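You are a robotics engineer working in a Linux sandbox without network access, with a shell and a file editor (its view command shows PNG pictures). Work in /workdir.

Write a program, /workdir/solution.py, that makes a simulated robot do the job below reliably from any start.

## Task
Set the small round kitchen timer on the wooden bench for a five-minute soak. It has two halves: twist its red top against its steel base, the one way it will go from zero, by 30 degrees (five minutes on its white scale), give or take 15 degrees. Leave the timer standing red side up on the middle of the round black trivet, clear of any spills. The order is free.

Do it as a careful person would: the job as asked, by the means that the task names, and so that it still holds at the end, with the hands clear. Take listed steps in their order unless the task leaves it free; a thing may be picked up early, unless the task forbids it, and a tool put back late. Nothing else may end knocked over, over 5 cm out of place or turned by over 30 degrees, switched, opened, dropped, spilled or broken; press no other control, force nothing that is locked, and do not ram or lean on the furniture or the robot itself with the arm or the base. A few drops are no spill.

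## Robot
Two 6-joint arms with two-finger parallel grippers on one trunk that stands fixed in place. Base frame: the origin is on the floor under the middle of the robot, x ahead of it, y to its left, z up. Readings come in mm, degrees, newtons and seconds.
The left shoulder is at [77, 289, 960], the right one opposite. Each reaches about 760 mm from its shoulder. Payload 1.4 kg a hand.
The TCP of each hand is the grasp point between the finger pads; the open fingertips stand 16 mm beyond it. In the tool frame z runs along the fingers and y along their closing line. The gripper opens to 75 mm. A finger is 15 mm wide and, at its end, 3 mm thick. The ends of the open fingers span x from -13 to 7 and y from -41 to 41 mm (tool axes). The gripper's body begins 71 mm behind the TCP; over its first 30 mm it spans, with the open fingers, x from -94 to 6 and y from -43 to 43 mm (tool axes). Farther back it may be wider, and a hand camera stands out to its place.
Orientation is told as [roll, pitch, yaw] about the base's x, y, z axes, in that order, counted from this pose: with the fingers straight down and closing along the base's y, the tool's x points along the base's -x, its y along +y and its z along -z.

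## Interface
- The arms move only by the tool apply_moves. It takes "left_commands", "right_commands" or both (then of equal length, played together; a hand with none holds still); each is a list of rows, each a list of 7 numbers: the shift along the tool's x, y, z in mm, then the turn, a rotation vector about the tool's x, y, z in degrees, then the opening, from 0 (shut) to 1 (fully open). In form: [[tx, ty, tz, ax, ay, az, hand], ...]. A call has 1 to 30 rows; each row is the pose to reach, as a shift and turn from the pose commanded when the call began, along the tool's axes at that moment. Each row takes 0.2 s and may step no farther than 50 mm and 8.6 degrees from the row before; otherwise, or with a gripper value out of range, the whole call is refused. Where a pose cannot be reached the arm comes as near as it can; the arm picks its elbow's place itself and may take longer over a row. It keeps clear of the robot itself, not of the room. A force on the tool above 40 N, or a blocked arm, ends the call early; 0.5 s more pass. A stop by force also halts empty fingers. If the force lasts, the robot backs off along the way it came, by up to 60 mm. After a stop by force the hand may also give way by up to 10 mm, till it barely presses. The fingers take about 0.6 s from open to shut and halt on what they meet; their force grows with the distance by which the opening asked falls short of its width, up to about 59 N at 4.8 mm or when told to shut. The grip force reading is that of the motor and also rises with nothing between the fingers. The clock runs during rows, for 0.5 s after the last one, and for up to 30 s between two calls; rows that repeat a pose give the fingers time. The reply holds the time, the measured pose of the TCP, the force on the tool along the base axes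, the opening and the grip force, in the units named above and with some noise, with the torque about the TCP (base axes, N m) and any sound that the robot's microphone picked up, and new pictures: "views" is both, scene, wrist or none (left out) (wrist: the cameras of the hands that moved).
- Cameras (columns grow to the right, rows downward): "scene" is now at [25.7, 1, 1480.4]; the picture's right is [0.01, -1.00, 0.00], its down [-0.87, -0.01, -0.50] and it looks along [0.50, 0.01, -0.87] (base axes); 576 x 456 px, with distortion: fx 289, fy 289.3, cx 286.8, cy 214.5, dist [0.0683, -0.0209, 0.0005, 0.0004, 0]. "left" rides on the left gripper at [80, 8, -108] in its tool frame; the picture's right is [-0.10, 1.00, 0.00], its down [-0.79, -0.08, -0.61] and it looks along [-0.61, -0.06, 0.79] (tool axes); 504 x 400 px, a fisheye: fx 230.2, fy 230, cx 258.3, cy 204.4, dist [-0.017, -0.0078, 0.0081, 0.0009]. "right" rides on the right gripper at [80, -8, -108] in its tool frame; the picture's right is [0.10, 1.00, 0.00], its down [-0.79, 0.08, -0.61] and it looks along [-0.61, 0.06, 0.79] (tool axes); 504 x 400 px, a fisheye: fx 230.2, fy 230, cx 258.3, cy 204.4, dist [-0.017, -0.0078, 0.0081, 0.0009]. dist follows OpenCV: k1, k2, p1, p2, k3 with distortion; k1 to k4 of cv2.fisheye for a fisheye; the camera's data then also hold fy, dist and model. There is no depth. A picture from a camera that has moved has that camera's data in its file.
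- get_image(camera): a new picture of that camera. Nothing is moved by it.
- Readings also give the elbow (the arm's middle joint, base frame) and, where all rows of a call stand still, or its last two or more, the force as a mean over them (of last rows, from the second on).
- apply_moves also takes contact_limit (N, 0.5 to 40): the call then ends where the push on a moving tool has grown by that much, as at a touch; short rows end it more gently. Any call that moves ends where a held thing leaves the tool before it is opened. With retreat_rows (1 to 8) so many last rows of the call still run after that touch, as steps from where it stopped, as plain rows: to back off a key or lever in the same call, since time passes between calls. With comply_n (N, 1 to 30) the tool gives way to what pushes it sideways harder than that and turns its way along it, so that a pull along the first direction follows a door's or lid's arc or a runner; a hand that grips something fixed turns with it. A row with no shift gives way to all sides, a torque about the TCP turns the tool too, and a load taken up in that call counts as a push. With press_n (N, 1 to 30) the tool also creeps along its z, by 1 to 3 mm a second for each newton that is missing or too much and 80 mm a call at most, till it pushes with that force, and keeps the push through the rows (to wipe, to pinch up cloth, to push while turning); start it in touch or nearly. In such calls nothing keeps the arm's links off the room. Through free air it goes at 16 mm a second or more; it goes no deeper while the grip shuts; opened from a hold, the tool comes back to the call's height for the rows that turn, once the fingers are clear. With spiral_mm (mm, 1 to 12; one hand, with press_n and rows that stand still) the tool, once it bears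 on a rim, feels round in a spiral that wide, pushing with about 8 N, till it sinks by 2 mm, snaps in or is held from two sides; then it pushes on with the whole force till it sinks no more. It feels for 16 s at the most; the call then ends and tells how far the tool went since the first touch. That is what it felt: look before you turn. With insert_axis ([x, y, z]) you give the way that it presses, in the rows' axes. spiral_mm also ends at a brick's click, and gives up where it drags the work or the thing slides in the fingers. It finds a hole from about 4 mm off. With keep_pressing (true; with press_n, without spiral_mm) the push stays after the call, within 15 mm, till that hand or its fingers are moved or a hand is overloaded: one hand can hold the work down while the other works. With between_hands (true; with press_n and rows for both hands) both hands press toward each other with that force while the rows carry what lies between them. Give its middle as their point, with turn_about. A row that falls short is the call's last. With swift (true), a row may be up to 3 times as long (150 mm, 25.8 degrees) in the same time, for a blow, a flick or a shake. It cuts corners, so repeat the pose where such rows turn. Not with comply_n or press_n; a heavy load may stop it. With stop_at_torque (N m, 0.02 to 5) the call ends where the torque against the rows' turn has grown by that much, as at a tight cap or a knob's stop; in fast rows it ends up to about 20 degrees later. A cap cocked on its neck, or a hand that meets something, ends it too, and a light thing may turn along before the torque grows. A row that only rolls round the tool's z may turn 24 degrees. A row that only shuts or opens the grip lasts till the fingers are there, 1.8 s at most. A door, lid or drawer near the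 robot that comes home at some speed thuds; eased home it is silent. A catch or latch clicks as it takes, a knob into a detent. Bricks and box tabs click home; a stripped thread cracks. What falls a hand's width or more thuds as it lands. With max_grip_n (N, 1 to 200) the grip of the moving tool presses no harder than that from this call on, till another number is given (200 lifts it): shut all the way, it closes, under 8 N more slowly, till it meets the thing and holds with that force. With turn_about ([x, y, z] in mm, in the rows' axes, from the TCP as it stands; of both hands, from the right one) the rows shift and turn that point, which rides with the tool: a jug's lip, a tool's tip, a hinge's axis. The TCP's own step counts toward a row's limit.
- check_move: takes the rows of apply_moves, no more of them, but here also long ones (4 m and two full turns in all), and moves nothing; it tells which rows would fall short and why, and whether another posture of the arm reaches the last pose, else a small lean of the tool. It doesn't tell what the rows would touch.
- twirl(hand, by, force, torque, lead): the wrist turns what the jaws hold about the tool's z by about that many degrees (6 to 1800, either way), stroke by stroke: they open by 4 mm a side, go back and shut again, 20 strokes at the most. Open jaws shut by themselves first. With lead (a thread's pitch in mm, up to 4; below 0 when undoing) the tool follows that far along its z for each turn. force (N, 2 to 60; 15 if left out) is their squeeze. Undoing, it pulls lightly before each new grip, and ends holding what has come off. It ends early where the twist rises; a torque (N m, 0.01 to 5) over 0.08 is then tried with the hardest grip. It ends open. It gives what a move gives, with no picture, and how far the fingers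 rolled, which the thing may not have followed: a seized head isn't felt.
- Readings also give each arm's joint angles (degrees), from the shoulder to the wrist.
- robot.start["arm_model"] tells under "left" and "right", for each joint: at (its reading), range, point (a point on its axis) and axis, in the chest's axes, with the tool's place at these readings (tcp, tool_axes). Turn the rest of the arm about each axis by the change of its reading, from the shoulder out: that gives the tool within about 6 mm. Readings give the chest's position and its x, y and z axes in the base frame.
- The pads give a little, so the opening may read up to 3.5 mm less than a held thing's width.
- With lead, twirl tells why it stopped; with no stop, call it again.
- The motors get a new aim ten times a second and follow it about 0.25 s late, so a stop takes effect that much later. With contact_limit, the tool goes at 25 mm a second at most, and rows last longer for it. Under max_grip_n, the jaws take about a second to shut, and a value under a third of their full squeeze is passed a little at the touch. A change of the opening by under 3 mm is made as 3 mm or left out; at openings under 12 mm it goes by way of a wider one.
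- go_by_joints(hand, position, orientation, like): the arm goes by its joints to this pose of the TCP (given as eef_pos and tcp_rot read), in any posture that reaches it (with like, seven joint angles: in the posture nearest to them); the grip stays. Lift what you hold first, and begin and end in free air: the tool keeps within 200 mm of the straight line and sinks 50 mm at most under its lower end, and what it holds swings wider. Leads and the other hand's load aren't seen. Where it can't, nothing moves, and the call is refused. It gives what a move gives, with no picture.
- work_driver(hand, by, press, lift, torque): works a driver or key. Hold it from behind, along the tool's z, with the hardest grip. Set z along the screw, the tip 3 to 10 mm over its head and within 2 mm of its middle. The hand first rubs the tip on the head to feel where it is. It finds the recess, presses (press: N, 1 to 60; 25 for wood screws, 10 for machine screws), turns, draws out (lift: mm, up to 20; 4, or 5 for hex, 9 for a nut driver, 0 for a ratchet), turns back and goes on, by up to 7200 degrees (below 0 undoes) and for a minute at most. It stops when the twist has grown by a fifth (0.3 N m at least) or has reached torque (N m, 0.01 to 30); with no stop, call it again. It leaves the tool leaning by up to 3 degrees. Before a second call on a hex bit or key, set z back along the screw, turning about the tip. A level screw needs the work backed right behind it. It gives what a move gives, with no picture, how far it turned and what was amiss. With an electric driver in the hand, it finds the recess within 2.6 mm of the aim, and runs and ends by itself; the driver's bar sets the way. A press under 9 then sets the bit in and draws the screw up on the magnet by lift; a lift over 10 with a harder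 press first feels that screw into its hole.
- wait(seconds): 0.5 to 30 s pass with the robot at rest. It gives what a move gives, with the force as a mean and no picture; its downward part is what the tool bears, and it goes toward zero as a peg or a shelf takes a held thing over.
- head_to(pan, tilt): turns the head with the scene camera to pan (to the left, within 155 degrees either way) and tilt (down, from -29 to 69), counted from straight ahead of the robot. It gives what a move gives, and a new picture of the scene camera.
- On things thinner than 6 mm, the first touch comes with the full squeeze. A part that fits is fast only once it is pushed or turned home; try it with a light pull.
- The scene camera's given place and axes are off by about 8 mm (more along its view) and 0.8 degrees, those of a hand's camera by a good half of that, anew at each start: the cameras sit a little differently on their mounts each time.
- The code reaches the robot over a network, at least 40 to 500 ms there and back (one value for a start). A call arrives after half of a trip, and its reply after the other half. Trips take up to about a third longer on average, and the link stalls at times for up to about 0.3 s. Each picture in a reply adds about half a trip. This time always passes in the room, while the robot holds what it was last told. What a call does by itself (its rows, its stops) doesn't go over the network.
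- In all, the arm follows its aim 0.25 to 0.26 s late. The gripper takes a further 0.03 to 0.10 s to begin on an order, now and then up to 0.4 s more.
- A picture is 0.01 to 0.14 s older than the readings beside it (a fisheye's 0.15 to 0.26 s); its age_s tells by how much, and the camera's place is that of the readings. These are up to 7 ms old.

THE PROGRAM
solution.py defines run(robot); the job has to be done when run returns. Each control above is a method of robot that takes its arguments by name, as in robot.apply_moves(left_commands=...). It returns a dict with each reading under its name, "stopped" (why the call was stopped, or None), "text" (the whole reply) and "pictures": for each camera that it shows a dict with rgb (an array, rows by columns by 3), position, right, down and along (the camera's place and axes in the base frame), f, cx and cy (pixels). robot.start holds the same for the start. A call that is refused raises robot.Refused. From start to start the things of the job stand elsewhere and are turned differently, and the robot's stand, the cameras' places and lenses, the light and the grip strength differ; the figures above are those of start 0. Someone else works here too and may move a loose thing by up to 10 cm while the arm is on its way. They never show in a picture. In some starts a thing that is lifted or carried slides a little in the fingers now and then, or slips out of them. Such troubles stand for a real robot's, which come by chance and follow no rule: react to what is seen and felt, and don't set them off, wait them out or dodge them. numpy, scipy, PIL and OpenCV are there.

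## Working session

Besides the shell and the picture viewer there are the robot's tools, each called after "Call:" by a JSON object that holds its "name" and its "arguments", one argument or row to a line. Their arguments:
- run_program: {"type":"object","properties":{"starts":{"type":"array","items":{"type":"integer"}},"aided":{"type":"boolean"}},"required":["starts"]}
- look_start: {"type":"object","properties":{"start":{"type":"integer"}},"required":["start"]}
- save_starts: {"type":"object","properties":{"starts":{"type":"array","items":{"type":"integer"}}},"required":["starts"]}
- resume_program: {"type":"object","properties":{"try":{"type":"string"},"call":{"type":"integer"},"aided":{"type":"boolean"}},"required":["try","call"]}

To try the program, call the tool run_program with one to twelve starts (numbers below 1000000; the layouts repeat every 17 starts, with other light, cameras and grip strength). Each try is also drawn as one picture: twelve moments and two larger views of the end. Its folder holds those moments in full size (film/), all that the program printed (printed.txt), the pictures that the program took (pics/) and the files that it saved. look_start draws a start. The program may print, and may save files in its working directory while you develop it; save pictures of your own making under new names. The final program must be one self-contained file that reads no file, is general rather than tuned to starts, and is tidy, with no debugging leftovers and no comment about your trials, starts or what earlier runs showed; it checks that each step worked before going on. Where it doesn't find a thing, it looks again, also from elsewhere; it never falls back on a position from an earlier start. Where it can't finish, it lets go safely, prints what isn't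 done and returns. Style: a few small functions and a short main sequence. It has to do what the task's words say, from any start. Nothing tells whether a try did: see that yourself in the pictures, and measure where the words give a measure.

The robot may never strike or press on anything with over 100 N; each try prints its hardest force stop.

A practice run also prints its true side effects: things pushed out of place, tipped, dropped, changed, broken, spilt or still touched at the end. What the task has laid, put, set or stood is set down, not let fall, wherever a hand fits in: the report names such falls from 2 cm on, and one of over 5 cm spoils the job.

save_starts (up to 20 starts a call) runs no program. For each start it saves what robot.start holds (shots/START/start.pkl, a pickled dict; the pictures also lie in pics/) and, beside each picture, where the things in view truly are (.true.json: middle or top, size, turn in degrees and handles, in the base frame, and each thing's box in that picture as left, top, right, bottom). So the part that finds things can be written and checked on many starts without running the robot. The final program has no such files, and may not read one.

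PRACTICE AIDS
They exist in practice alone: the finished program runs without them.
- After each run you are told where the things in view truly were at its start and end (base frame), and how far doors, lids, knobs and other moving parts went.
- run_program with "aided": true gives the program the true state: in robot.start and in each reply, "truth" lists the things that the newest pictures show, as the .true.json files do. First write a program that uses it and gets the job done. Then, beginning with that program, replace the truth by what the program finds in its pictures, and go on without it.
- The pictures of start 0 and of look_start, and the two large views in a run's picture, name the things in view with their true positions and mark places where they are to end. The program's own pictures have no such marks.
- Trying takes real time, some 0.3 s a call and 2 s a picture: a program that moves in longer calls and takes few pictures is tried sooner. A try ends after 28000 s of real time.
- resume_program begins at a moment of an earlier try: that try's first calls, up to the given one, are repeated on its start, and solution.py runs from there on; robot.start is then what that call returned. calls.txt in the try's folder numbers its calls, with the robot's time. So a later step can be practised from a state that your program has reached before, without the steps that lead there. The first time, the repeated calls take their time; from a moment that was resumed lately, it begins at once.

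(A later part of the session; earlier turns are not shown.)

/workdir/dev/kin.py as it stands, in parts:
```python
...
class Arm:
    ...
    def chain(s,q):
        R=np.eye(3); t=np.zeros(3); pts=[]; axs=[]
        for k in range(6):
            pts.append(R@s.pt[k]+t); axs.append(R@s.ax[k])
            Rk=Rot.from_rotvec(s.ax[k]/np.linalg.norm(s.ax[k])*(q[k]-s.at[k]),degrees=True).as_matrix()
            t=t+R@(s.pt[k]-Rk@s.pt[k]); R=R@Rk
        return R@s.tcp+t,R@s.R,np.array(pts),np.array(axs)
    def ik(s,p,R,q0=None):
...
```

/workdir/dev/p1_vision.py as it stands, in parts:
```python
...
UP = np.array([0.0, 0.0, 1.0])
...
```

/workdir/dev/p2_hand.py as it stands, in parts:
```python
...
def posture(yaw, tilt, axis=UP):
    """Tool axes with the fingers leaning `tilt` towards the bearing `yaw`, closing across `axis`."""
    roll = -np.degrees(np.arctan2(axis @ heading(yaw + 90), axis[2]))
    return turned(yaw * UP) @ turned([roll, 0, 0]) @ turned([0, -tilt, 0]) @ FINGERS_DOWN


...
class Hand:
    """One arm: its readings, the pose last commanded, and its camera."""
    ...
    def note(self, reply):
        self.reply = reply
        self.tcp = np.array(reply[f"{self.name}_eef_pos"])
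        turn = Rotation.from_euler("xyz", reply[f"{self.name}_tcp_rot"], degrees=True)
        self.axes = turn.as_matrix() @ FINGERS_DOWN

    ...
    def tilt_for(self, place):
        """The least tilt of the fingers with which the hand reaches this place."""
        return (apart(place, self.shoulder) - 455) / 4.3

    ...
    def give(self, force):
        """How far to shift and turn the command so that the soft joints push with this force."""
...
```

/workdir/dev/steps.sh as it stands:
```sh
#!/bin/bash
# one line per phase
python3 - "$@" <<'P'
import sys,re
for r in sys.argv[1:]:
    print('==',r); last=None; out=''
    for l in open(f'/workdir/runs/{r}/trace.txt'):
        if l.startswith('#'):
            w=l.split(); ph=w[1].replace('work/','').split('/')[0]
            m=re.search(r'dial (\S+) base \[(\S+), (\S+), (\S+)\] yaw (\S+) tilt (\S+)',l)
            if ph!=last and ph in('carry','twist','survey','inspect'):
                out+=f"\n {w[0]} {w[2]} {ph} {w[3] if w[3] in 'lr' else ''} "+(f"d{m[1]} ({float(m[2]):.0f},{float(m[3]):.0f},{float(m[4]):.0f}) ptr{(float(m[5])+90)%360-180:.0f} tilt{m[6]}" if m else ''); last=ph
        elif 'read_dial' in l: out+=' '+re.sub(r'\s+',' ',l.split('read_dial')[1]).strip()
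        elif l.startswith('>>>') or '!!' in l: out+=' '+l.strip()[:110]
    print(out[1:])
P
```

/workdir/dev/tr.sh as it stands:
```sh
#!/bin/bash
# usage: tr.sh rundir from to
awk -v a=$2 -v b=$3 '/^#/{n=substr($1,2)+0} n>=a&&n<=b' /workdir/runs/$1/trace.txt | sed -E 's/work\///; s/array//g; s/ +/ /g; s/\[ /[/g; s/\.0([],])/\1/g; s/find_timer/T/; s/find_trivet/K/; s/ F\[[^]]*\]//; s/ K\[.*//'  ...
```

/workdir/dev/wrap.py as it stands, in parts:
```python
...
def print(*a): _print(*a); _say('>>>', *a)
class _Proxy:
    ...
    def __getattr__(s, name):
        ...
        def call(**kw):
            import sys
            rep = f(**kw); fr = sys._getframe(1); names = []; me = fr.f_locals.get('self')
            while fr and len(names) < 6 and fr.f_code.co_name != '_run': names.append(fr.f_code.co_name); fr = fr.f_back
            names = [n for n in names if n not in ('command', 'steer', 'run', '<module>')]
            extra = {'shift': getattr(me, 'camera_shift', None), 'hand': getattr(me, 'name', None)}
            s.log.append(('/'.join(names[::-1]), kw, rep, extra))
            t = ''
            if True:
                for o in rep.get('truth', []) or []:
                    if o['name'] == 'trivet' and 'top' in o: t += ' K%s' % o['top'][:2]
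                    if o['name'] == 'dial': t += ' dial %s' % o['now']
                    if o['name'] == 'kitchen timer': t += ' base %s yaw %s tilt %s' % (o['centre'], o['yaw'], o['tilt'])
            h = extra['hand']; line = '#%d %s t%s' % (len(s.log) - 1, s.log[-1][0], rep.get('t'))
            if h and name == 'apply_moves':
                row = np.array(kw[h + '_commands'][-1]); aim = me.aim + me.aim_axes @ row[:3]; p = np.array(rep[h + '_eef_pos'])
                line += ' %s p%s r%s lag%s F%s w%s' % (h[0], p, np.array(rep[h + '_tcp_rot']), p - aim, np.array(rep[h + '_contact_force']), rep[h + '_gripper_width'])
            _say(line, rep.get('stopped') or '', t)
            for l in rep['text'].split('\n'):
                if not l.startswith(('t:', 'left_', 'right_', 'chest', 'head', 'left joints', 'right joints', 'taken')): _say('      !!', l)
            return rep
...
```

```bash
cd /workdir; dev/steps.sh $(ls runs | grep ^012)
```

```text
== 012_start14
 #1 t1.4 survey l d0.0 (589,265,757) ptr15 tilt0
 #4 t9.3 inspect l d0.0 (589,265,757) ptr15 tilt0 None None None
 #8 t19.8 carry l d0.0 (589,265,757) ptr15 tilt0
 #31 t51.2 inspect l d0.3 (545,-61,775) ptr80 tilt0 [82.3 2.8]
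 #32 t52.9 twist l d0.3 (545,-61,775) ptr80 tilt0 !! stops so far: 1 !! stopped in row 11 (left hand): the arm was blocked; the commanded pose is now the measured one !! stops so far: 1 !! stops so far: 1 !! stops so far: 1
 #42 t70.1 inspect l d22.2 (558,-71,775) ptr70 tilt0 !! stops so far: 1 [78.4 31.2]
 #43 t72.4 carry l d22.0 (558,-71,775) ptr70 tilt0 !! stops so far: 1 !! stops so far: 1 !! stops so far: 1 !! stops so far: 1 !! stops so far: 1 !! stops so far: 1 !! stops so far: 1 !! stops so far: 1 !! stops so far: 1 !! stops so far: 1 !! stops so far: 1 !! stops so far: 1 !! stops so far: 1 !! stops so far: 1 !! stops so far: 1 !! stops so far: 1 !! stops so far: 1 !! stops so far: 1 !! stops so far: 1 !! stops so far: 1 !! stops so far: 1 !! stops so far: 1
 #65 t100.1 inspect l d19.3 (550,-53,775) ptr132 tilt0 !! stops so far: 1 [131. 18.9]
 #66 t101.5 twist l d19.2 (550,-53,775) ptr132 tilt0 !! stops so far: 1 !! stops so far: 1 !! stops so far: 1 !! stops so far: 1 !! stops so far: 1 !! stops so far: 1 !! stops so far: 2 !! stopped in row 6 (left hand): the arm was blocked; the commanded pose is now the measured one !! stops so far: 2 !! stops so far: 2 !! stops so far: 2
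 #76 t117.6 inspect l d22.5 (560,-55,775) ptr122 tilt0 !! stops so far: 2 [121.6 22.4]
 #77 t119.3 carry l d22.3 (560,-55,775) ptr122 tilt0 !! stops so far: 2 !! stops so far: 2 !! stops so far: 2 !! stops so far: 2 !! stops so far: 2 !! stops so far: 2 !! stops so far: 2 !! stops so far: 2 !! stops so far: 2 !! stops so far: 2 !! stops so far: 2 !! stops so far: 2 !! stops so far: 2 !! stops so far: 2 !! stops so far: 2 !! stops so far: 2 !! stops so far: 2 !! stops so far: 2 !! stops so far: 2 !! stops so far: 2 !! stops so far: 2 !! stops so far: 2
 #99 t144.1 inspect l d19.4 (551,-59,775) ptr142 tilt0 !! stops so far: 2 [142.4 19.5]
 #100 t145.6 twist l d19.3 (551,-59,775) ptr142 tilt0 !! stops so far: 2 !! stops so far: 2 !! stops so far: 2 !! stops so far: 2 !! stops so far: 2 !! stops so far: 3 !! stopped in row 15 (left hand): the arm was blocked; the commanded pose is now the measured one !! stops so far: 3 !! stops so far: 3 !! stops so far: 3
 #109 t160.1 inspect l d17.5 (561,-65,775) ptr142 tilt0 !! stops so far: 3 [141.1 17.2]
 #110 t161.6 carry l d17.3 (561,-65,775) ptr142 tilt0 !! stops so far: 3 !! stops so far: 3 !! stops so far: 3 !! stops so far: 3 !! stops so far: 3 !! stops so far: 3 !! stops so far: 3 !! stops so far: 3 !! stops so far: 3 !! stops so far: 3 !! stops so far: 3 !! stops so far: 3 !! stops so far: 3 !! stops so far: 3 !! stops so far: 3 !! stops so far: 3 !! stops so far: 3 !! stops so far: 3 !! stops so far: 3 !! stops so far: 3 !! stops so far: 3 !! stops so far: 3 !! stops so far: 3 !! stops so far: 3
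 #134 t187.8 inspect l d14.7 (553,-61,775) ptr143 tilt0 !! stops so far: 3 [143.3 14.6]
 #135 t189.3 carry l d14.5 (553,-61,775) ptr143 tilt0 !! stops so far: 3 !! stops so far: 3 !! stops so far: 3 !! stops so far: 3 !! stops so far: 3 !! stops so far: 3 !! stops so far: 3 !! stops so far: 3 !! stops so far: 3 !! stops so far: 3 !! stops so far: 3 !! stops so far: 3 !! stops so far: 3 !! stops so far: 3 !! stops so far: 3 !! stops so far: 3 !! stops so far: 3 !! stops so far: 3 !! stops so far: 3 !! stops so far: 3 !! stops so far: 3 !! stops so far: 3 !! stops so far: 3 !! stops so far: 3 >>> Trouble: the steps do not lead to the end
 #159 t215.6 survey l d11.8 (553,-57,775) ptr143 tilt0 !! stops so far: 3 !! stops so far: 3 !! stops so far: 3 !! stops so far: 3 !! stops so far: 3
 #164 t227.6 inspect l d10.6 (553,-57,775) ptr143 tilt0 !! stops so far: 3 !! stops so far: 3 [142.3 10.4]
 #166 t230.7 twist l d10.3 (553,-57,775) ptr143 tilt0 !! stops so far: 3 !! stops so far: 3 !! stops so far: 3 !! stops so far: 3 !! stops so far: 3 !! stops so far: 4 !! stopped in row 15 (left hand): the arm was blocked; the commanded pose is now the measured one !! stops so far: 4 !! stops so far: 4 !! stops so far: 4
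 #175 t245.2 inspect l d10.1 (555,-60,775) ptr144 tilt0 !! stops so far: 4 [144. 9.8]
 #176 t246.7 carry l d9.9 (555,-60,775) ptr144 tilt0 !! stops so far: 4 !! stops so far: 4 !! stops so far: 4 !! stops so far: 4 !! stops so far: 4 !! stops so far: 4 !! stops so far: 4 !! stops so far: 4 !! stops so far: 4 !! stops so far: 4 !! stops so far: 4 !! stops so far: 4 !! stops so far: 4 !! stops so far: 4 !! stops so far: 4 !! stops so far: 4 !! stops so far: 4 !! stops so far: 4 !! stops so far: 4 !! stops so far: 4 !! stops so far: 4 !! stops so far: 4 !! stops so far: 4
 #199 t272.7 inspect l d7.2 (551,-58,775) ptr142 tilt0 !! stops so far: 4 [141.5 7.3]
 #200 t274.4 twist l d7.0 (551,-58,775) ptr142 tilt0 !! stops so far: 4 !! stops so far: 4 !! stops so far: 4 !! stops so far: 4 !! stops so far: 4 !! stops so far: 5 !! stopped in row 15 (left hand): the arm was blocked; the commanded pose is now the measured one !! stops so far: 5 !! stops so far: 5 !! stops so far: 5
 #209 t289.4 inspect l d6.6 (553,-61,775) ptr143 tilt0 !! stops so far: 5 [142.7 6.1]
 #210 t290.9 carry l d6.5 (553,-61,775) ptr143 tilt0 !! stops so far: 5 !! stops so far: 5 !! stops so far: 5 !! stops so far: 5 !! stops so far: 5 !! stops so far: 5 !! stops so far: 5 !! stops so far: 5 !! stops so far: 5 !! stops so far: 5 !! stops so far: 5 !! stops so far: 5 !! stops so far: 5 !! stops so far: 5 !! stops so far: 5 !! stops so far: 5 !! stops so far: 5 !! stops so far: 5 !! stops so far: 5 !! stops so far: 5 !! stops so far: 5 !! stops so far: 5
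 #232 t316.1 inspect l d3.9 (552,-58,775) ptr143 tilt0 !! stops so far: 5 [142.1 3.3]
 #233 t317.7 twist l d3.8 (552,-58,775) ptr143 tilt0 !! stops so far: 5 !! stops so far: 5 !! stops so far: 5 !! stops so far: 5 !! stops so far: 5 !! stops so far: 6 !! stopped in row 15 (left hand): the arm was blocked; the commanded pose is now the measured one !! stops so far: 6 !! stops so far: 6 !! stops so far: 6
 #242 t332.3 inspect l d3.0 (554,-61,775) ptr143 tilt0 !! stops so far: 6 [143.7 3. ]
 #243 t333.8 carry l d2.9 (554,-61,775) ptr143 tilt0 !! stops so far: 6 !! stops so far: 6 !! stops so far: 6 !! stops so far: 6 !! stops so far: 6 !! stops so far: 6 !! stops so far: 6 !! stops so far: 6 !! stops so far: 6 !! stops so far: 6 !! stops so far: 6 !! stops so far: 6 !! stops so far: 6 !! stops so far: 6 !! stops so far: 6 !! stops so far: 6 !! stops so far: 6 !! stops so far: 6 !! stops so far: 6 !! stops so far: 6 !! stops so far: 6 !! stops so far: 6
 #265 t358.5 inspect l d1.0 (552,-60,775) ptr142 tilt0 !! stops so far: 6 [142.2 1.9]
 #266 t360.2 twist l d1.0 (552,-60,775) ptr142 tilt0 !! stops so far: 6 !! stops so far: 6 !! stops so far: 6 !! stops so far: 6 !! stops so far: 6 !! stops so far: 7 !! stopped in row 15 (left hand): the arm was blocked; the commanded pose is now the measured one !! stops so far: 7 !! stops so far: 7 !! stops so far: 7
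 #275 t374.8 inspect l d-0.0 (555,-64,775) ptr141 tilt0 !! stops so far: 7 [141.2 -1. ]
 #276 t376.3 carry l d-0.0 (555,-64,775) ptr141 tilt0 !! stops so far: 7 !! stops so far: 7 !! stops so far: 7 !! stops so far: 7 !! stops so far: 7 !! stops so far: 7 !! stops so far: 7 !! stops so far: 7 !! stops so far: 7 !! stops so far: 7 !! stops so far: 7 !! stops so far: 7 !! stops so far: 7 !! stops so far: 7 !! stops so far: 7 !! stops so far: 7 !! stops so far: 7 !! stops so far: 7 !! stops so far: 7 !! stops so far: 7 !! stops so far: 7 !! stops so far: 7 >>> Trouble: the steps do not lead to the end
 #298 t400.2 survey l d0.0 (552,-59,775) ptr145 tilt0 !! stops so far: 7 !! stops so far: 7 !! stops so far: 7 !! stops so far: 7 !! stops so far: 7
 #303 t412.1 inspect l d0.0 (552,-59,775) ptr145 tilt0 !! stops so far: 7 !! stops so far: 7 [144.2 1. ]
 #305 t415.2 twist l d0.0 (552,-59,775) ptr145 tilt0 !! stops so far: 7 !! stops so far: 7 !! stops so far: 7 !! stops so far: 7 !! stops so far: 7 !! stops so far: 8 !! stopped in row 15 (left hand): the arm was blocked; the commanded pose is now the measured one !! stops so far: 8 !! stops so far: 8 !! stops so far: 8
 #314 t430.0 inspect l d0.0 (556,-63,775) ptr145 tilt0 !! stops so far: 8 [144.6 -0.2]
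 #315 t431.5 carry l d0.0 (556,-63,775) ptr145 tilt0 !! stops so far: 8 !! stops so far: 8 !! stops so far: 8 !! stops so far: 8 !! stops so far: 8 !! stops so far: 8 !! stops so far: 8 !! stops so far: 8 !! stops so far: 8 !! stops so far: 8 !! stops so far: 8 !! stops so far: 8 !! stops so far: 8 !! stops so far: 8 !! stops so far: 8 !! stops so far: 8 !! stops so far: 8 !! stops so far: 8 !! stops so far: 8 !! stops so far: 8 !! stops so far: 8 !! stops so far: 8
 #337 t457.2 inspect l d0.2 (551,-59,775) ptr144 tilt0 !! stops so far: 8 [143.8 1.3]
 #338 t458.8 twist l d0.2 (551,-59,775) ptr144 tilt0 !! stops so far: 8 !! stops so far: 8 !! stops so far: 8 !! stops so far: 8 !! stops so far: 8 !! stops so far: 9 !! stopped in row 15 (left hand): the arm was blocked; the commanded pose is now the measured one !! stops so far: 9 !! stops so far: 9 !! stops so far: 9
 #347 t473.7 inspect l d0.0 (554,-63,775) ptr144 tilt0 !! stops so far: 9 [144.4 0. ]
 #348 t475.2 carry l d0.0 (554,-63,775) ptr144 tilt0 !! stops so far: 9 !! stops so far: 9 !! stops so far: 9 !! stops so far: 9 !! stops so far: 9 !! stops so far: 9 !! stops so far: 9 !! stops so far: 9 !! stops so far: 9 !! stops so far: 9 !! stops so far: 9 !! stops so far: 9 !! stops so far: 9 !! stops so far: 9 !! stopped in row 4 (left hand): the held thing left the tool; the commanded pose is now the measured one >>> Trouble: the timer is not between the fingers
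 #362 t492.6 survey l d0.0 (547,-57,775) ptr144 tilt0 !! stops so far: 9 !! stops so far: 9 !! stops so far: 9 !! stops so far: 9 !! stops so far: 9
 #367 t505.0 inspect l d0.0 (547,-57,775) ptr144 tilt0 !! stops so far: 9 !! stops so far: 9 [143.9 1.1]
 #369 t508.1 twist l d0.0 (547,-57,775) ptr144 tilt0 !! stops so far: 9 !! stops so far: 9 !! stops so far: 9 !! stops so far: 9 !! stops so far: 9 !! stops so far: 9 !! stops so far: 9 !! stops so far: 9 !! stops so far: 9 !! stops so far: 9 !! stops so far: 9 !! stops so far: 9 !! stops so far: 9
 #382 t531.0 inspect l d23.3 (530,-45,775) ptr135 tilt0 !! stops so far: 9 [134.8 23.4]
 #383 t535.3 survey l d22.9 (530,-45,775) ptr135 tilt0 !! stops so far: 9 !! stops so far: 9 >>> The timer is set to five minutes and stands on the middle of the trivet.
== 012_start15
 #1 t2.3 survey l d0.0 (532,205,757) ptr-168 tilt0
 #4 t10.9 inspect l d0.0 (532,205,757) ptr-168 tilt0 [192.2 1.7]
 #6 t14.5 carry l d0.0 (532,205,757) ptr-168 tilt0
 #25 t42.5 inspect l d0.3 (548,9,775) ptr150 tilt0 [149.2 1.5]
 #26 t44.4 twist l d0.3 (548,9,775) ptr150 tilt0
 #37 t65.2 inspect l d31.6 (548,8,775) ptr149 tilt0 [148.6 32.1]
 #38 t69.3 survey l d31.1 (548,8,775) ptr149 tilt0 >>> The timer is set to five minutes and stands on the middle of the trivet.
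== 012_start2
 #1 t2.9 survey l d0.0 (523,65,757) ptr167 tilt0
 #4 t10.9 inspect l d0.0 (523,65,757) ptr167 tilt0 [166.1 1.1]
 #6 t14.3 carry l d0.0 (523,65,757) ptr167 tilt0 !! stopped in row 3 (left hand): the held thing left the tool; the commanded pose is now the measured one >>> Trouble: the timer is not between the fingers
 #14 t26.2 survey l d0.2 (514,78,757) ptr170 tilt0
 #19 t38.0 inspect l d0.2 (514,78,757) ptr170 tilt0 [169.8 2. ]
 #21 t41.3 carry l d0.2 (514,78,757) ptr170 tilt0 !! stopped in row 5 (left hand): the held thing left the tool; the commanded pose is now the measured one >>> Trouble: the timer is not between the fingers
 #29 t53.0 survey l d0.1 (517,49,757) ptr167 tilt0
 #34 t65.0 inspect l d0.1 (517,49,757) ptr167 tilt0 [166.5 1.2]
 #36 t68.4 carry l d0.1 (517,49,757) ptr167 tilt0
 #58 t98.6 inspect l d1.0 (493,-119,775) ptr135 tilt0 [134.4 1.8]
 #59 t100.4 twist l d1.0 (493,-119,775) ptr135 tilt0
 #70 t122.5 inspect l d19.2 (498,-120,775) ptr122 tilt0 [120.7 18.6]
 #71 t124.1 carry l d19.1 (498,-120,775) ptr122 tilt0
 #93 t152.8 inspect l d15.6 (493,-121,775) ptr133 tilt0 [131.7 14.6]
 #94 t154.4 twist l d15.5 (493,-121,775) ptr133 tilt0
 #105 t175.4 inspect l d25.1 (497,-123,775) ptr125 tilt0 [123.1 24.4]
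 #106 t177.1 carry l d24.9 (497,-123,775) ptr125 tilt0
 #128 t206.1 inspect l d21.4 (495,-121,775) ptr133 tilt0 [132.8 21.2]
 #129 t207.8 twist l d21.2 (495,-121,775) ptr133 tilt0
 #140 t228.2 inspect l d24.3 (498,-121,775) ptr125 tilt0 [124.6 24.4]
 #141 t229.8 carry l d24.1 (498,-121,775) ptr125 tilt0
 #163 t258.2 inspect l d21.1 (493,-122,775) ptr133 tilt0 [132.1 20.6]
 #164 t259.9 twist l d20.9 (493,-122,775) ptr133 tilt0 >>> Trouble: the steps do not lead to the end
 #175 t283.4 survey l d26.4 (496,-123,775) ptr127 tilt0
 #177 t289.7 inspect l d25.8 (496,-123,775) ptr127 tilt0 [125.6 25.1]
 #179 t292.6 carry l d25.5 (496,-123,775) ptr127 tilt0
 #201 t320.3 inspect l d21.8 (493,-123,775) ptr131 tilt0 [130.9 21.8]
 #202 t322.1 twist l d21.6 (493,-123,775) ptr131 tilt0
 #213 t342.6 inspect l d25.5 (496,-125,775) ptr124 tilt0 [123.5 25.5]
 #214 t344.3 carry l d25.3 (496,-125,775) ptr124 tilt0 !! stopped in row 2 (left hand): the held thing left the tool; the commanded pose is now the measured one >>> Trouble: the timer is not between the fingers
 #223 t357.0 survey l d23.8 (486,-116,775) ptr126 tilt0
 #228 t370.6 inspect l d22.5 (486,-116,775) ptr126 tilt0 [125.2 21.9]
 #230 t373.7 twist l d22.2 (486,-116,775) ptr126 tilt0
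 #241 t394.3 inspect l d31.8 (485,-118,775) ptr125 tilt0 [123.3 31.4]
 #242 t398.9 survey l d31.4 (485,-118,775) ptr125 tilt0 >>> The timer is set to five minutes and stands on the middle of the trivet.
== 012_start20
 #1 t2.2 survey l d0.0 (610,210,757) ptr-25 tilt0
 #4 t10.1 inspect l d0.0 (610,210,757) ptr-25 tilt0 None None None
 #8 t18.2 carry l d0.0 (666,214,757) ptr-28 tilt0 !! left hand out of reach, approached as far as the arm can: row 4 (row 4: the arm is stretched; short by 6.0  >>> Trouble: the trivet is not where it was seen
 #35 t58.3 survey l d1.0 (667,216,757) ptr-27 tilt0
 #40 t69.4 inspect l d1.0 (667,216,757) ptr-27 tilt0 None None None
 #44 t77.5 carry l d1.0 (667,216,757) ptr-27 tilt0 !! left hand out of reach, approached as far as the arm can: row 4 (row 4: the arm is stretched; short by 6.0  >>> Trouble: the trivet is not where it was seen
 #71 t118.0 survey l d0.0 (671,216,757) ptr-28 tilt0
 #76 t129.0 inspect l d0.0 (671,216,757) ptr-28 tilt0 None None None
 #80 t137.0 carry l d0.0 (671,216,757) ptr-28 tilt0 !! left hand out of reach, approached as far as the arm can: row 5 (row 5: the arm is stretched; short by 12.0 >>> Trouble: the trivet is not where it was seen
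 #108 t178.8 survey l d1.1 (674,219,757) ptr-25 tilt0
 #113 t190.1 inspect l d1.0 (674,219,757) ptr-25 tilt0 None None None
 #117 t198.1 carry l d1.0 (674,219,757) ptr-25 tilt0 >>> Trouble: the trivet is not where it was seen
 #144 t236.9 survey l d1.0 (676,221,757) ptr-24 tilt0
 #149 t248.2 inspect l d1.0 (676,221,757) ptr-24 tilt0 None None None
 #153 t256.0 carry l d1.0 (676,221,757) ptr-24 tilt0 !! left hand out of reach, approached as far as the arm can: row 4 (row 4: the arm is stretched; short by 8.0  >>> Trouble: the trivet is not where it was seen
 #181 t299.2 survey l d2.1 (678,223,757) ptr-22 tilt0
 #183 t304.4 inspect l d1.6 (678,223,757) ptr-22 tilt0 None None None
 #187 t312.2 carry l d1.0 (678,223,757) ptr-22 tilt0 >>> Trouble: the trivet is not where it was seen >>> Not done: the timer is not seen to be set or placed
== 012_start6
 #1 t2.5 survey l d0.0 (469,175,757) ptr-139 tilt0
 #4 t10.6 inspect l d0.0 (469,175,757) ptr-139 tilt0 None [-134. 2.7]
 #7 t18.2 carry l d0.0 (519,132,757) ptr-137 tilt0
 #27 t49.0 inspect l d0.0 (530,-62,775) ptr141 tilt0 [141.2 1.4]
 #28 t51.0 twist l d0.0 (530,-62,775) ptr141 tilt0
 #39 t74.0 inspect l d16.0 (538,-63,775) ptr126 tilt0 [126.2 15.6]
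 #40 t75.8 carry l d15.9 (538,-63,775) ptr126 tilt0
 #61 t105.7 inspect l d12.9 (533,-61,775) ptr140 tilt0 [141.3 12.8]
 #62 t107.5 twist l d12.8 (533,-61,775) ptr140 tilt0 !! stops so far: 1 !! stopped in row 8 (left hand): the arm was blocked; the commanded pose is now the measured one !! stops so far: 1 !! stops so far: 1 !! stops so far: 1
 #72 t126.4 inspect l d14.2 (548,-67,775) ptr122 tilt0 !! stops so far: 1 [121.5 13.3]
 #73 t128.4 carry l d14.0 (548,-67,775) ptr122 tilt0 !! stops so far: 1 !! stops so far: 1 !! stops so far: 1 !! stops so far: 1 !! stops so far: 1 !! stops so far: 1 !! stops so far: 1 !! stops so far: 1 !! stops so far: 1 !! stops so far: 1 !! stops so far: 1 !! stops so far: 1 !! stops so far: 1 !! stops so far: 1 !! stops so far: 1 !! stops so far: 1 !! stops so far: 1 !! stops so far: 1 !! stops so far: 1 !! stops so far: 1 !! stops so far: 1 !! stops so far: 1
 #95 t158.5 inspect l d10.3 (538,-64,775) ptr141 tilt0 !! stops so far: 1 [142. 10.6]
 #96 t160.1 carry l d10.2 (538,-64,775) ptr141 tilt0 !! stops so far: 1 !! stops so far: 1 !! stops so far: 1 !! stops so far: 1 !! stops so far: 1 !! stops so far: 1 !! stops so far: 1 !! stops so far: 1 !! stops so far: 1 !! stops so far: 1 !! stops so far: 1 !! stops so far: 1 !! stops so far: 1 !! stops so far: 1 !! stops so far: 1 !! stops so far: 1 !! stops so far: 1 !! stops so far: 1 !! stops so far: 1 !! stops so far: 1 !! stops so far: 1
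 #117 t190.0 inspect l d7.1 (539,-63,775) ptr140 tilt0 !! stops so far: 1 [140.9 7.1]
 #118 t191.6 carry l d7.0 (539,-63,775) ptr140 tilt0 !! stops so far: 1 !! stops so far: 1 !! stops so far: 1 !! stops so far: 1 !! stops so far: 1 !! stops so far: 1 !! stops so far: 1 !! stops so far: 1 !! stops so far: 1 !! stops so far: 1 !! stops so far: 1 !! stops so far: 1 !! stops so far: 1 >>> Trouble: the fingers do not get round the timer
 #131 t212.5 survey l d4.9 (539,-63,775) ptr140 tilt0 !! stops so far: 1 !! stops so far: 1 !! stops so far: 1 !! stops so far: 1 !! stops so far: 1
 #136 t225.7 inspect l d3.6 (539,-63,775) ptr140 tilt0 !! stops so far: 1 !! stops so far: 1 [140.4 3.4]
 #138 t229.0 carry l d3.2 (539,-63,775) ptr140 tilt0 !! stops so far: 1 !! stops so far: 1 !! stops so far: 1 !! stops so far: 1 !! stops so far: 1 !! stops so far: 1 !! stops so far: 1 !! stops so far: 1 !! stops so far: 1 !! stops so far: 1 !! stops so far: 1 !! stops so far: 1 !! stops so far: 1 !! stops so far: 1 !! stops so far: 1 !! stops so far: 1 !! stops so far: 1 !! stops so far: 1 !! stops so far: 1 !! stops so far: 1 !! stops so far: 1 !! stops so far: 1 !! stops so far: 1
 #161 t261.1 inspect l d0.9 (535,-62,775) ptr141 tilt0 !! stops so far: 1 [142.2 2.2]
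 #162 t263.1 twist l d0.9 (535,-62,775) ptr141 tilt0 !! stops so far: 1 !! stops so far: 1 !! stops so far: 1 !! stops so far: 1 !! stops so far: 1 !! stops so far: 1 !! stops so far: 1 !! stops so far: 1 !! stops so far: 1 !! stops so far: 1 !! stops so far: 1
 #173 t285.8 inspect l d19.8 (538,-61,775) ptr129 tilt0 !! stops so far: 1 [129.5 19. ]
 #174 t287.6 twist l d19.6 (538,-61,775) ptr129 tilt0 !! stops so far: 1 !! stops so far: 1 !! stops so far: 1 !! stops so far: 1 !! stops so far: 1 !! stops so far: 2 !! stopped in row 15 (left hand): the arm was blocked; the commanded pose is now the measured one !! stops so far: 2 !! stops so far: 2 !! stops so far: 2
 #183 t304.4 inspect l d18.2 (542,-64,775) ptr129 tilt0 !! stops so far: 2 [129.7 17.6]
 #184 t306.2 carry l d18.0 (542,-64,775) ptr129 tilt0 !! stops so far: 2 !! stops so far: 2 !! stops so far: 2 !! stops so far: 2 !! stops so far: 2 !! stops so far: 2 !! stops so far: 2 !! stops so far: 2 !! stops so far: 2 !! stops so far: 2 !! stopped in row 2 (left hand): the held thing left the tool; the commanded pose is now the measured one >>> Trouble: the timer is not between the fingers
 #194 t321.5 survey l d16.2 (532,-57,775) ptr126 tilt0 !! stops so far: 2 !! stops so far: 2 !! stops so far: 2 !! stops so far: 2 !! stops so far: 2
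 #199 t335.7 inspect l d14.8 (532,-57,775) ptr126 tilt0 !! stops so far: 2 !! stops so far: 2 [126.5 13.9]
 #201 t339.3 twist l d14.5 (532,-57,775) ptr126 tilt0 !! stops so far: 2 !! stops so far: 2 !! stops so far: 2 !! stops so far: 2 !! stops so far: 2 !! stops so far: 2 !! stops so far: 2 !! stops so far: 2 !! stops so far: 2 !! stops so far: 2 !! stops so far: 2
 #212 t362.1 inspect l d19.9 (538,-58,775) ptr113 tilt0 !! stops so far: 2 [113.7 19.9]
 #213 t363.9 twist l d19.7 (538,-58,775) ptr113 tilt0 !! stops so far: 2 !! stops so far: 2 !! stops so far: 2 !! stops so far: 2 !! stops so far: 2 !! stops so far: 2 !! stops so far: 2 !! stops so far: 2 !! stops so far: 2 !! stops so far: 2 !! stops so far: 2
 #224 t385.9 inspect l d17.7 (547,-62,775) ptr98 tilt0 !! stops so far: 2 [97.6 16.7]
 #225 t388.1 carry l d17.4 (547,-62,775) ptr98 tilt0 !! stops so far: 2 !! stops so far: 2 !! stops so far: 2 !! stops so far: 2 !! stops so far: 2 !! stops so far: 2 !! stops so far: 2 !! stops so far: 2 !! stops so far: 2 !! stops so far: 2 !! stops so far: 2 !! stops so far: 2 !! stops so far: 2 !! stops so far: 2 !! stops so far: 2 !! stops so far: 2 !! stops so far: 2 !! stops so far: 2 !! stops so far: 2 !! stops so far: 2 !! stops so far: 2
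 #246 t418.7 inspect l d14.5 (534,-59,775) ptr141 tilt0 !! stops so far: 2 [142.5 14.1]
 #247 t420.5 twist l d14.3 (534,-59,775) ptr141 tilt0 !! stops so far: 2 !! stops so far: 2 !! stops so far: 2 !! stops so far: 2 !! stops so far: 2 !! stops so far: 2 !! stops so far: 2 !! stops so far: 2 !! stops so far: 2 !! stops so far: 2 !! stops so far: 2
 #258 t442.4 inspect l d16.4 (542,-61,775) ptr125 tilt0 !! stops so far: 2 [125.9 16.2]
 #259 t444.2 carry l d16.3 (542,-61,775) ptr125 tilt0 !! stops so far: 2 !! stops so far: 2 !! stops so far: 2 !! stops so far: 2 !! stops so far: 2 !! stops so far: 2 !! stops so far: 2 !! stops so far: 2 !! stops so far: 2 !! stops so far: 2 !! stops so far: 2 !! stops so far: 2 !! stops so far: 2 !! stops so far: 2 !! stops so far: 2 !! stops so far: 2 !! stops so far: 2 !! stops so far: 2 !! stops so far: 2 !! stops so far: 2 !! stops so far: 2
 #280 t475.1 inspect l d12.9 (534,-63,775) ptr140 tilt0 !! stops so far: 2 [141.4 12.9]
 #281 t476.9 twist l d12.8 (534,-63,775) ptr140 tilt0 !! stops so far: 2 !! stops so far: 2 !! stops so far: 2 !! stops so far: 2 !! stops so far: 2 !! stops so far: 2 !! stops so far: 3 !! stopped in row 8 (left hand): the arm was blocked; the commanded pose is now the measured one !! stops so far: 3 !! stops so far: 3 !! stops so far: 3
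 #291 t495.9 inspect l d12.3 (549,-69,775) ptr121 tilt0 !! stops so far: 3 [120.2 11.1]
 #292 t497.9 carry l d12.1 (549,-69,775) ptr121 tilt0 !! stops so far: 3 !! stops so far: 3 !! stops so far: 3 !! stops so far: 3 !! stops so far: 3 !! stops so far: 3 !! stops so far: 3 !! stops so far: 3 !! stops so far: 3 !! stops so far: 3 !! stops so far: 3 !! stops so far: 3 !! stops so far: 3 !! stops so far: 3 !! stops so far: 3 !! stops so far: 3 !! stops so far: 3 !! stops so far: 3 !! stops so far: 3 !! stops so far: 3 !! stops so far: 3
 #313 t527.6 inspect l d8.6 (538,-65,775) ptr141 tilt0 !! stops so far: 3 [141.6 8.8]
 #314 t529.2 carry l d8.5 (538,-65,775) ptr141 tilt0 !! stops so far: 3 !! stops so far: 3 !! stops so far: 3 !! stops so far: 3 !! stops so far: 3 !! stops so far: 3 !! stops so far: 3 !! stops so far: 3 !! stops so far: 3 !! stops so far: 3 !! stops so far: 3 !! stops so far: 3 !! stops so far: 3 !! stops so far: 3 !! stops so far: 3 !! stops so far: 3 !! stops so far: 3 !! stops so far: 3 !! stops so far: 3 !! stops so far: 3 !! stops so far: 3 !! stops so far: 3 >>> Trouble: the steps do not lead to the end
 #336 t562.0 survey l d4.9 (536,-60,775) ptr140 tilt0 !! stops so far: 3 !! stops so far: 3
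 #338 t568.4 inspect l d4.3 (536,-60,775) ptr140 tilt0 !! stops so far: 3 !! stops so far: 3 [141. 4.5]
 #340 t572.2 twist l d3.9 (536,-60,775) ptr140 tilt0 !! stops so far: 3 !! stops so far: 3 !! stops so far: 3 !! stops so far: 3 !! stops so far: 3 !! stops so far: 4 !! stopped in row 14 (left hand): the arm was blocked; the commanded pose is now the measured one !! stops so far: 4 !! stops so far: 4 !! stops so far: 4
 #349 t589.4 inspect l d2.9 (539,-64,775) ptr140 tilt0 !! stops so far: 4 [140.9 1.9]
 #350 t591.0 carry l d2.7 (539,-64,775) ptr140 tilt0 !! stops so far: 4 !! stops so far: 4 !! stops so far: 4 !! stops so far: 4 !! stops so far: 4 !! stops so far: 4 !! stops so far: 4 !! stops so far: 4 !! stops so far: 4 !! stops so far: 4 !! stops so far: 4 !! stops so far: 4 !! stops so far: 4 !! stops so far: 4 !! stopped in row 2 (left hand): the held thing left the tool; the commanded pose is now the measured one >>> Trouble: the timer is not between the fingers
 #364 t614.0 survey l d3.8 (528,-55,775) ptr136 tilt0 !! stops so far: 4 !! stops so far: 4 !! stops so far: 4 !! stops so far: 4 !! stops so far: 4
 #369 t627.9 inspect l d2.4 (528,-55,775) ptr136 tilt0 !! stops so far: 4 !! stops so far: 4 [136.4 1.8]
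 #371 t631.9 twist l d2.0 (528,-55,775) ptr136 tilt0 !! stops so far: 4 !! stops so far: 4 !! stops so far: 4 !! stops so far: 4 !! stops so far: 4 !! stops so far: 4 !! stops so far: 4 !! stops so far: 4 !! stops so far: 4 !! stops so far: 4 !! stops so far: 4
 #382 t655.0 inspect l d21.5 (532,-55,775) ptr125 tilt0 !! stops so far: 4 [125.1 21.4]
 #383 t656.9 twist l d21.3 (532,-55,775) ptr125 tilt0 !! stops so far: 4 !! stops so far: 4 !! stops so far: 4 !! stops so far: 4 !! stops so far: 4 !! stops so far: 4 !! stops so far: 4 !! stops so far: 4 !! stops so far: 4 !! stops so far: 4 !! stops so far: 4
 #394 t678.2 inspect l d30.2 (533,-56,775) ptr122 tilt0 !! stops so far: 4 [122.2 29.9]
 #395 t679.5 survey l d30.1 (533,-56,775) ptr122 tilt0 !! stops so far: 4 !! stops so far: 4 !! stops so far: 4 !! stops so far: 4 !! stops so far: 4 >>> The timer is set to five minutes and stands on the middle of the trivet.
```

```bash
cd /workdir; sed -i "s/elif l.startswith('>>>') or '!!' in l:/elif l.startswith('>>>') or '!!' in l and 'so far' not in l:/" dev/steps.sh; sed -i "s/'taken'))/'taken', 'stops so far'))/" dev/wrap.py
f(){ awk -v a=$2 -v b=$3 '/^#/{n=substr($1,2)+0} n>=a&&n<=b' runs/$1/trace.txt | grep '^#' | sed -E 's/work\///; s/ +/ /g; s/\[ /[/g; s/ K\[.*//; s/\.0([],])/\1/g' | cut -c1-200; echo; }
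f 012_start15 30 35; f 012_start6 32 37; f 012_start2 63 68; f 012_start14 36 39;  f 012_start14 203 206; dev/tr.sh 012_start20 16 24 260
```

```text
#30 twist/grasp/set_opening t50.9 l p[547.1 4.8 814.6] r[-0.4 -30. -14.5] lag[1.3 -1.1 7.7] F[-0.9 1.2 1.4] w60.7 dial 0.1 base [548, 9, 775] yaw -121.0 tilt 0
#31 twist t54.0 l p[545.8 4.2 810.3] r[0.2 -28. -15. ] lag[57.3 -34.3 93.2] F[-4.6 2.9 19.4] w60.7 dial 0.1 base [548, 8, 776] yaw -121.0 tilt 1
#32 twist t56.9 l p[546.5 4.9 810.1] r[-0.7 -28.2 -47.3] lag[58. -33.6 93. ] F[-3.4 2.3 20.2] w60.7 dial 32.3 base [549, 8, 776] yaw -121.0 tilt 1
#33 twist t60.0 l p[547.4 4.4 815.4] r[0.1 -30.2 -47.4] lag[0.3 -0.4 0.8] F[9.4 -3. -0.7] w60.7 dial 32.2 base [548, 8, 776] yaw -121.0 tilt 1
#34 twist/let_go t60.9 l p[547.5 4.7 814.9] r[0. -30.2 -47.4] lag[0.1 0.3 -0.5] F[-3.2 2.4 0.9] w60.7 dial 32.1 base [548, 8, 776] yaw -121.0 tilt 1
#35 twist/let_go/set_opening t62.0 l p[547.7 4.9 815.2] r[0. -30.2 -47.4] lag[0.3 0.5 -0.2] F[3.4 -1.7 -0.8] w74.7 dial 31.9 base [548, 8, 775] yaw -121.0 tilt 0

#32 twist/grasp/set_opening t58.4 l p[532.3 -60.7 809.9] r[-0.5 -35. -20.7] lag[2.4 -0.2 8.3] F[-2.6 3.4 1.8] w60.8 dial 0.0 base [530, -62, 775] yaw -129.0 tilt 0
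#33 twist t61.7 l p[531.7 -59.7 806.9] r[0.6 -32.5 -21.5] lag[60.7 -43.6 108.9] F[-6.1 4.8 21.2] w60.8 dial -0.0 base [531, -63, 776] yaw -129.0 tilt 2
#34 twist t64.7 l p[538.8 -61.7 805.2] r[-2.1 -34.2 -52.5] lag[67.8 -45.6 107.2] F[-3.6 1.9 20.8] w60.8 dial 17.6 base [541, -65, 775] yaw -144.0 tilt 0
#35 twist t68.3 l p[539.4 -61.9 810.1] r[-0.4 -37. -52.9] lag[7.1 -1.2 0.2] F[-4.2 2.9 -0.6] w60.8 dial 17.2 base [539, -65, 776] yaw -144.0 tilt 2
#36 twist/let_go t69.3 l p[539.3 -61.5 810.3] r[-0.5 -36.9 -52.7] lag[-0.1 0.4 0.2] F[-1.6 0.7 1. ] w60.8 dial 16.7 base [538, -64, 776] yaw -145.0 tilt 2
#37 twist/let_go/set_opening t70.4 l p[539.5 -61.2 810.3] r[-0.5 -36.9 -52.6] lag[0.1 0.7 0.2] F[0.4 0.4 0.3] w74.8 dial 16.4 base [538, -63, 775] yaw -144.0 tilt 0

#63 twist/grasp/set_opening t107.2 l p[489.5 -121.9 817.6] r[-1.6 -37.6 -27.4] lag[2. -0.4 9.5] F[-4.5 5.1 0.4] w60.7 dial 1.0 base [492, -120, 775] yaw -135.0 tilt 0
#64 twist t110.6 l p[489.2 -122.4 812.2] r[-0.4 -34.8 -28.2] lag[56.8 -54.5 113.8] F[-5.8 5.6 22.1] w60.7 dial 0.6 base [493, -121, 776] yaw -135.0 tilt 2
#65 twist t113.5 l p[496. -122. 812.2] r[-1.5 -36.6 -60.1] lag[63.6 -54.1 113.8] F[-3.6 4.5 20.7] w60.7 dial 20.2 base [501, -121, 775] yaw -148.0 tilt 0
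#66 twist t117.2 l p[495.7 -121.1 819.5] r[-0.1 -39.5 -60.3] lag[6.2 0.8 1.9] F[3.3 -1. -0.3] w60.7 dial 19.8 base [499, -120, 776] yaw -148.0 tilt 1
#67 twist/let_go t118.1 l p[496.4 -120.5 819.3] r[-0.1 -39.5 -60.3] lag[0.7 0.6 -0.2] F[1.5 -1.6 -0.1] w60.7 dial 19.8 base [499, -120, 776] yaw -148.0 tilt 1
#68 twist/let_go/set_opening t119.3 l p[496.3 -120.6 819.4] r[0. -39.5 -60.3] lag[0.6 0.5 -0.1] F[3. -2.8 0.6] w74.6 dial 19.6 base [498, -120, 775] yaw -148.0 tilt 0

#36 twist/grasp/set_opening t58.6 l p[544.1 -54.4 804.8] r[-3.4 -36.3 -18.6] lag[2.7 -0.9 9.9] F[-5.1 4.9 0.8] w60.7 dial 0.7 base [544, -63, 775] yaw 169.0 tilt 0
#37 twist t62.0 l p[544.4 -53.2 801.3] r[-1.7 -33.7 -19.5] lag[65.3 -45.2 112.9] F[-4.4 2.7 22.2] w60.7 dial -0.0 base [545, -64, 776] yaw 169.0 tilt 2
#38 twist t65.4 l p[557. -61.4 806.7] r[-5.6 -39. -48.7] lag[77.9 -53.4 118.3] F[1.9 -0.7 1.1] w60.7 stopped in row 11 (left hand): the arm was blocked; the commanded pose is now the measured one dial
#39 twist/let_go t66.1 l p[557.1 -61.5 807. ] r[-5.5 -39. -48.7] lag[0.1 -0.1 0.3] F[0.9 -0.8 -0.2] w60.7 dial 22.7 base [558, -71, 776] yaw 160.0 tilt 1

#203 twist/grasp t278.8 l p[547.8 -51.4 804.9] r[-3.1 -36.5 -20.9] lag[-3.3 3.1 6. ] F[0.5 0.4 1. ] w75.1 dial 6.5 base [551, -58, 775] yaw -128.0 tilt 0
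#204 twist/grasp/set_opening t280.3 l p[548.1 -50.9 804.5] r[-2.9 -36.5 -20.8] lag[-3. 3.6 5.6] F[2.4 -0.6 2.4] w60.7 dial 6.4 base [550, -59, 775] yaw -128.0 tilt 0
#205 twist t284.4 l p[553.1 -52.1 805.3] r[-1.8 -35.5 -21.2] lag[70.7 -47.5 118.3] F[0.1 0.1 -0.3] w60.7 stopped in row 15 (left hand): the arm was blocked; the commanded pose is now the measured one 
#206 twist/let_go t285.2 l p[553. -52.1 805.6] r[-1.8 -35.5 -21.2] lag[-0.1 0. 0.3] F[-1.3 0.7 1.1] w60.7 dial 7.1 base [554, -61, 776] yaw -127.0 tilt 1


#16 carry/travel t30.2 l p[623.5 164.8 840.4] r[-3.3 -39.8 -23.9] lag[-8.6 3.1 -21.1] w60.6 dial 0.0 base [623, 168, 795] yaw 69.0 tilt 4
#17 carry/travel t31.9 l p[593.1 106.4 836. ] r[-2.5 -40.6 -16.5] lag[-8.6 4.2 -20.3] w60.6 dial 0.0 base [593, 112, 791] yaw 77.0 tilt 3
#18 carry/travel t33.6 l p[566.1 48.9 836.1] r[-2.9 -41.7 -8.7] lag[-7.1 3.4 -19.4] w60.6 dial 0.0 base [567, 56, 790] yaw 85.0 tilt 3
#19 carry/travel t35.2 l p[537. -6.1 849. ] r[-3.3 -43.6 -0.8] lag[-6. 3.1 -5.6] w60.6 dial 0.0 base [541, 3, 804] yaw 92.0 tilt 2
#20 carry/travel t37.3 l p[507.5 -60.9 833.5] r[-2.1 -43.2 6.4] lag[-5.8 3.7 -7.3] w60.6 dial 0.0 base [511, -49, 788] yaw 100.0 tilt 4 | T (([509.2, -61.9, 777. ]), ([-1.2, -0.2])) | K (([543.8, -112.2, 741.5]), ([-6.2, -4.8]))
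#21 carry/centre_over/travel t39.0 l p[540.3 -107.8 842.1] r[-4.3 -44.3 7.9] lag[-4. 3. 1.3] w60.6 dial 0.0 base [535, -86, 777] yaw 100.0 tilt 4 | !! left hand out of reach, approached as far as the arm can: row 4 (row 4: the arm is stretched; short by 6.0 mm
#22 carry/travel t40.8 l p[559.3 -38.9 824.8] r[-1.4 -42.8 -0.7] lag[-5.6 4.2 -15.9] w60.6 dial 0.0 base [565, -33, 785] yaw 94.0 tilt 3
#23 carry/travel t42.5 l p[586.1 23.5 833.4] r[-3.3 -42.1 -8.4] lag[-9.1 6. -21.9] w60.6 dial 0.0 base [588, 30, 787] yaw 85.0 tilt 2
#24 carry/travel t44.2 l p[612.3 85.9 837.7] r[-4.4 -43.3 -14.7] lag[-11. 5.6 -22.1] w60.6 dial 0.0 base [614, 90, 791] yaw 78.0 tilt 0
```

```bash
cd /workdir; cat > dev/g1.py <<'E'
import sys,pickle; sys.path.insert(0,'dev')
from kin import Arm
exec(open('dev/p1_vision.py').read()+open('dev/p2_hand.py').read())
np.set_printoptions(precision=1,suppress=True,linewidth=200)
K=np.array([80,80,80,10,10,10.])
def wrench(arm,q,qc):
    p,R,pts,axs=arm.chain(q); J=np.vstack([np.cross(axs,p-pts).T/1000,axs.T])
    return np.linalg.solve(J.T,K*np.radians(qc-q))
for r,i in (('012_start15',30),('012_start6',32),('012_start2',63),('012_start14',36),('011_start28',63),('011_start26',122)):
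    log=pickle.load(open(f'runs/{r}/log.pkl','rb'))
    while 'set_opening' not in log[i][0]: i-=1
    n=log[i][3]['hand']; rep=log[i][2]
    class R: start=log[0][2]
    h=Hand(R,n); h.note(rep); arm=Arm(R.start,n); q=np.array(rep[n+'_joint angles'])[arm.idx]
    p,Rm,pts,axs=arm.chain(q)
    s,b=h.give(-17*UP)
    qc,e,m=arm.ik(p+s,b@Rm,q)
    lin=np.degrees(np.cross(axs,p-pts)@(-17*UP)/1000/K)
    p2,R2,_,_=arm.chain(q+lin)
    w=wrench(arm,q,qc)
    print(r,'tilt_for %.0f'%h.tilt_for(p),'q',q,'\n  bends',lin,'got',qc-q,'\n  F',w[:3],'M',(w[3:]*10).round(1),'shift',s,'exact',p2-p)
    for k in (1,2,3): print('    q',np.array(log[i+k][2][n+'_joint angles'])[arm.idx]-q,'F',log[i+k][2][n+'_contact_force'],log[i+k][2][n+'_moment'])
arm=Arm(R.start,'left')
for tilt in (0,15,25,35,45,50,55,60,65,70):
    o=[]
    for z in (794,812,840):
        for r in range(760,400,-2):
            q,e,m=arm.ik(np.array([60+r,300,z]),posture(0,tilt),[0,60,140,20,90,0])
            if e<1 and m>0: o.append(r); break
    print(tilt,o,q)
E
python3 dev/g1.py
```

```text
012_start15 tilt_for 27 q [32.5 58.1 58.  35.  98.5 15.7] 
  bends [ 0.   6.7  4.   7.7 -1.1 -0. ] got [ 0.  10.5 -0.8  8.6 -1.1 -0.2] 
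  F [ 80.3 -53.1 -10.5] M [120.7 194.4  21.4] shift [-58.6  33.7 -97.5] exact [-65.9  38.3 -85. ]
    q [ 0.1  2.5 -4.4  3.9 -0.2 -0.1] F [-4.6, 2.9, 19.4] [-0.25, -0.28, 0.01]
    q [ -2.7   2.5  -4.3   3.8 -17.3 -31.2] F [-3.4, 2.3, 20.2] [-0.12, -0.29, 0.11]
    q [ -2.6  -0.1   0.1  -0.2 -17.1 -31. ] F [9.4, -3.0, -0.7] [0.05, 0.13, -0.07]
012_start6 tilt_for 32 q [39.  60.6 56.2 29.4 99.8 15.1] 
  bends [ 0.   7.   4.2  9.6 -1.4 -0. ] got [ 0.  12.2 -2.6 11.2 -1.3 -0.3] 
  F [108.8 -91.3  -9.9] M [200.8 257.2  38.6] shift [ -61.3   44.6 -111.9] exact [-70.   51.6 -96.2]
    q [ 0.   3.2 -6.5  6.   0.  -0.2] F [-6.1, 4.8, 21.2] [-0.32, -0.31, 0.0]
    q [ -4.1   4.2  -7.6   4.8 -21.6 -29.9] F [-3.6, 1.9, 20.8] [0.1, -0.03, 0.09]
    q [ -3.9   0.2   0.2  -2.3 -20.8 -29.5] F [-4.2, 2.9, -0.6] [-0.07, -0.02, 0.06]
012_start2 tilt_for 34 q [46.1 59.7 57.3 26.4 99.7 14.9] 
  bends [ 0.   7.1  4.3 10.6 -1.3 -0.1] got [ 0.  12.8 -3.3 12.4 -1.3 -0.3] 
  F [ 104.9 -112.7   -8.8] M [245.4 246.   40.9] shift [ -57.1   54.  -119.2] exact [ -65.8   63.  -101.8]
    q [ 0.1  3.8 -7.4  6.6  0.1  0. ] F [-5.8, 5.6, 22.1] [-0.23, -0.18, 0.0]
    q [ -4.3   3.9  -6.9   4.8 -22.  -29.9] F [-3.6, 4.5, 20.7] [-0.09, -0.25, 0.12]
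    q [ -4.2  -0.3   0.9  -1.9 -21.4 -29.4] F [3.3, -1.0, -0.3] [-0.03, -0.08, -0.04]
012_start14 tilt_for 34 q [37.2 60.8 57.8 25.8 97.6 15.1] 
  bends [ 0.   7.1  4.3 10.3 -0.8 -0.2] got [ 0.  12.6 -3.1 12.1 -0.8 -0.3] 
  F [116.7 -91.  -12.7] M [198.  268.2  27.2] shift [ -65.    46.4 -116.4] exact [-74.5  53.6 -99.4]
    q [ 0.1  3.2 -6.8  6.3  0.6 -0.2] F [-4.4, 2.7, 22.2] [-0.33, -0.29, 0.01]
    q [ -4.4   4.1  -7.6   2.4 -22.9 -27.8] F [1.9, -0.7, 1.1] [0.0, 0.02, -0.02]
    q [ -4.4   4.1  -7.7   2.5 -22.9 -27.8] F [0.9, -0.8, -0.2] [-0.1, -0.04, -0.02]
011_start28 tilt_for 2 q [ 18.4  45.8  78.6  41.8  84.9 -16.9] 
  bends [ 0.   5.4  3.1  1.6  0.2 -0.1] got [-0.   6.5  1.9  1.7  0.2 -0. ] 
  F [ 17.4   5.5 -16.7] M [-14.   42.5   1.5] shift [-36.5 -12.8 -55.5] exact [-39.8 -13.9 -51.5]
    q [ 0.2  0.6 -0.4  0.5  0.1  0. ] F [-4.5, -1.5, 17.3] [0.13, -0.26, 0.08]
    q [ 0.   0.8 -0.8  0.8  7.8 31.5] F [-1.9, 0.7, 17.9] [-0.24, -0.12, 0.09]
    q [-0.2 -0.1  0.1  0.   7.6 32. ] F [0.6, 0.4, 0.6] [-0.08, -0.02, 0.07]
011_start26 tilt_for 17 q [38.6 56.6 59.2 44.3 94.3 14.9] 
  bends [ 0.   6.2  3.5  4.1 -0.1 -0.1] got [ 0.   8.5  0.7  4.6 -0.1 -0.1] 
  F [ 43.  -35.1 -12.6] M [ 85.  106.7   3.7] shift [-40.2  31.7 -75.7] exact [-44.4  35.1 -68.5]
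    q [-0.1  1.3 -1.9  1.8  0.1  0. ] F [-5.7, 4.2, 18.0] [-0.27, -0.36, -0.01]
    q [ -1.3   1.9  -3.    2.7 -11.2 -29.4] F [-0.8, 0.8, 19.1] [-0.37, -0.28, 0.1]
    q [ -1.3   0.2  -0.4   0.3 -11.4 -29.5] F [-4.8, 3.4, 0.1] [-0.09, 0.01, 0.02]
0 [488, 484, 476] [ 0.  71.5 23.9 84.6 90.   0. ]
15 [550, 548, 542] [ 0.  76.2 13.8 74.9 90.   0. ]
25 [594, 590, 586] [ 0.  77.  13.8 64.  90.   0. ]
35 [636, 634, 628] [ 0.  78.6 13.8 52.6 90.   0. ]
45 [674, 672, 670] [ 0.  81.3 13.3 40.2 90.   0. ]
50 [692, 690, 688] [ 0.  82.5 13.8 33.7 90.   0. ]
55 [708, 708, 706] [ 0.  84.1 13.8 27.  90.   0. ]
60 [722, 722, 722] [ 0.  86.  13.3 20.5 90.  -0. ]
65 [734, 736, 736] [ 0.  88.1 12.8 13.9 90.  -0. ]
70 [746, 746, 748] [ 0.  88.9 15.3  5.6 90.  -0. ]
```

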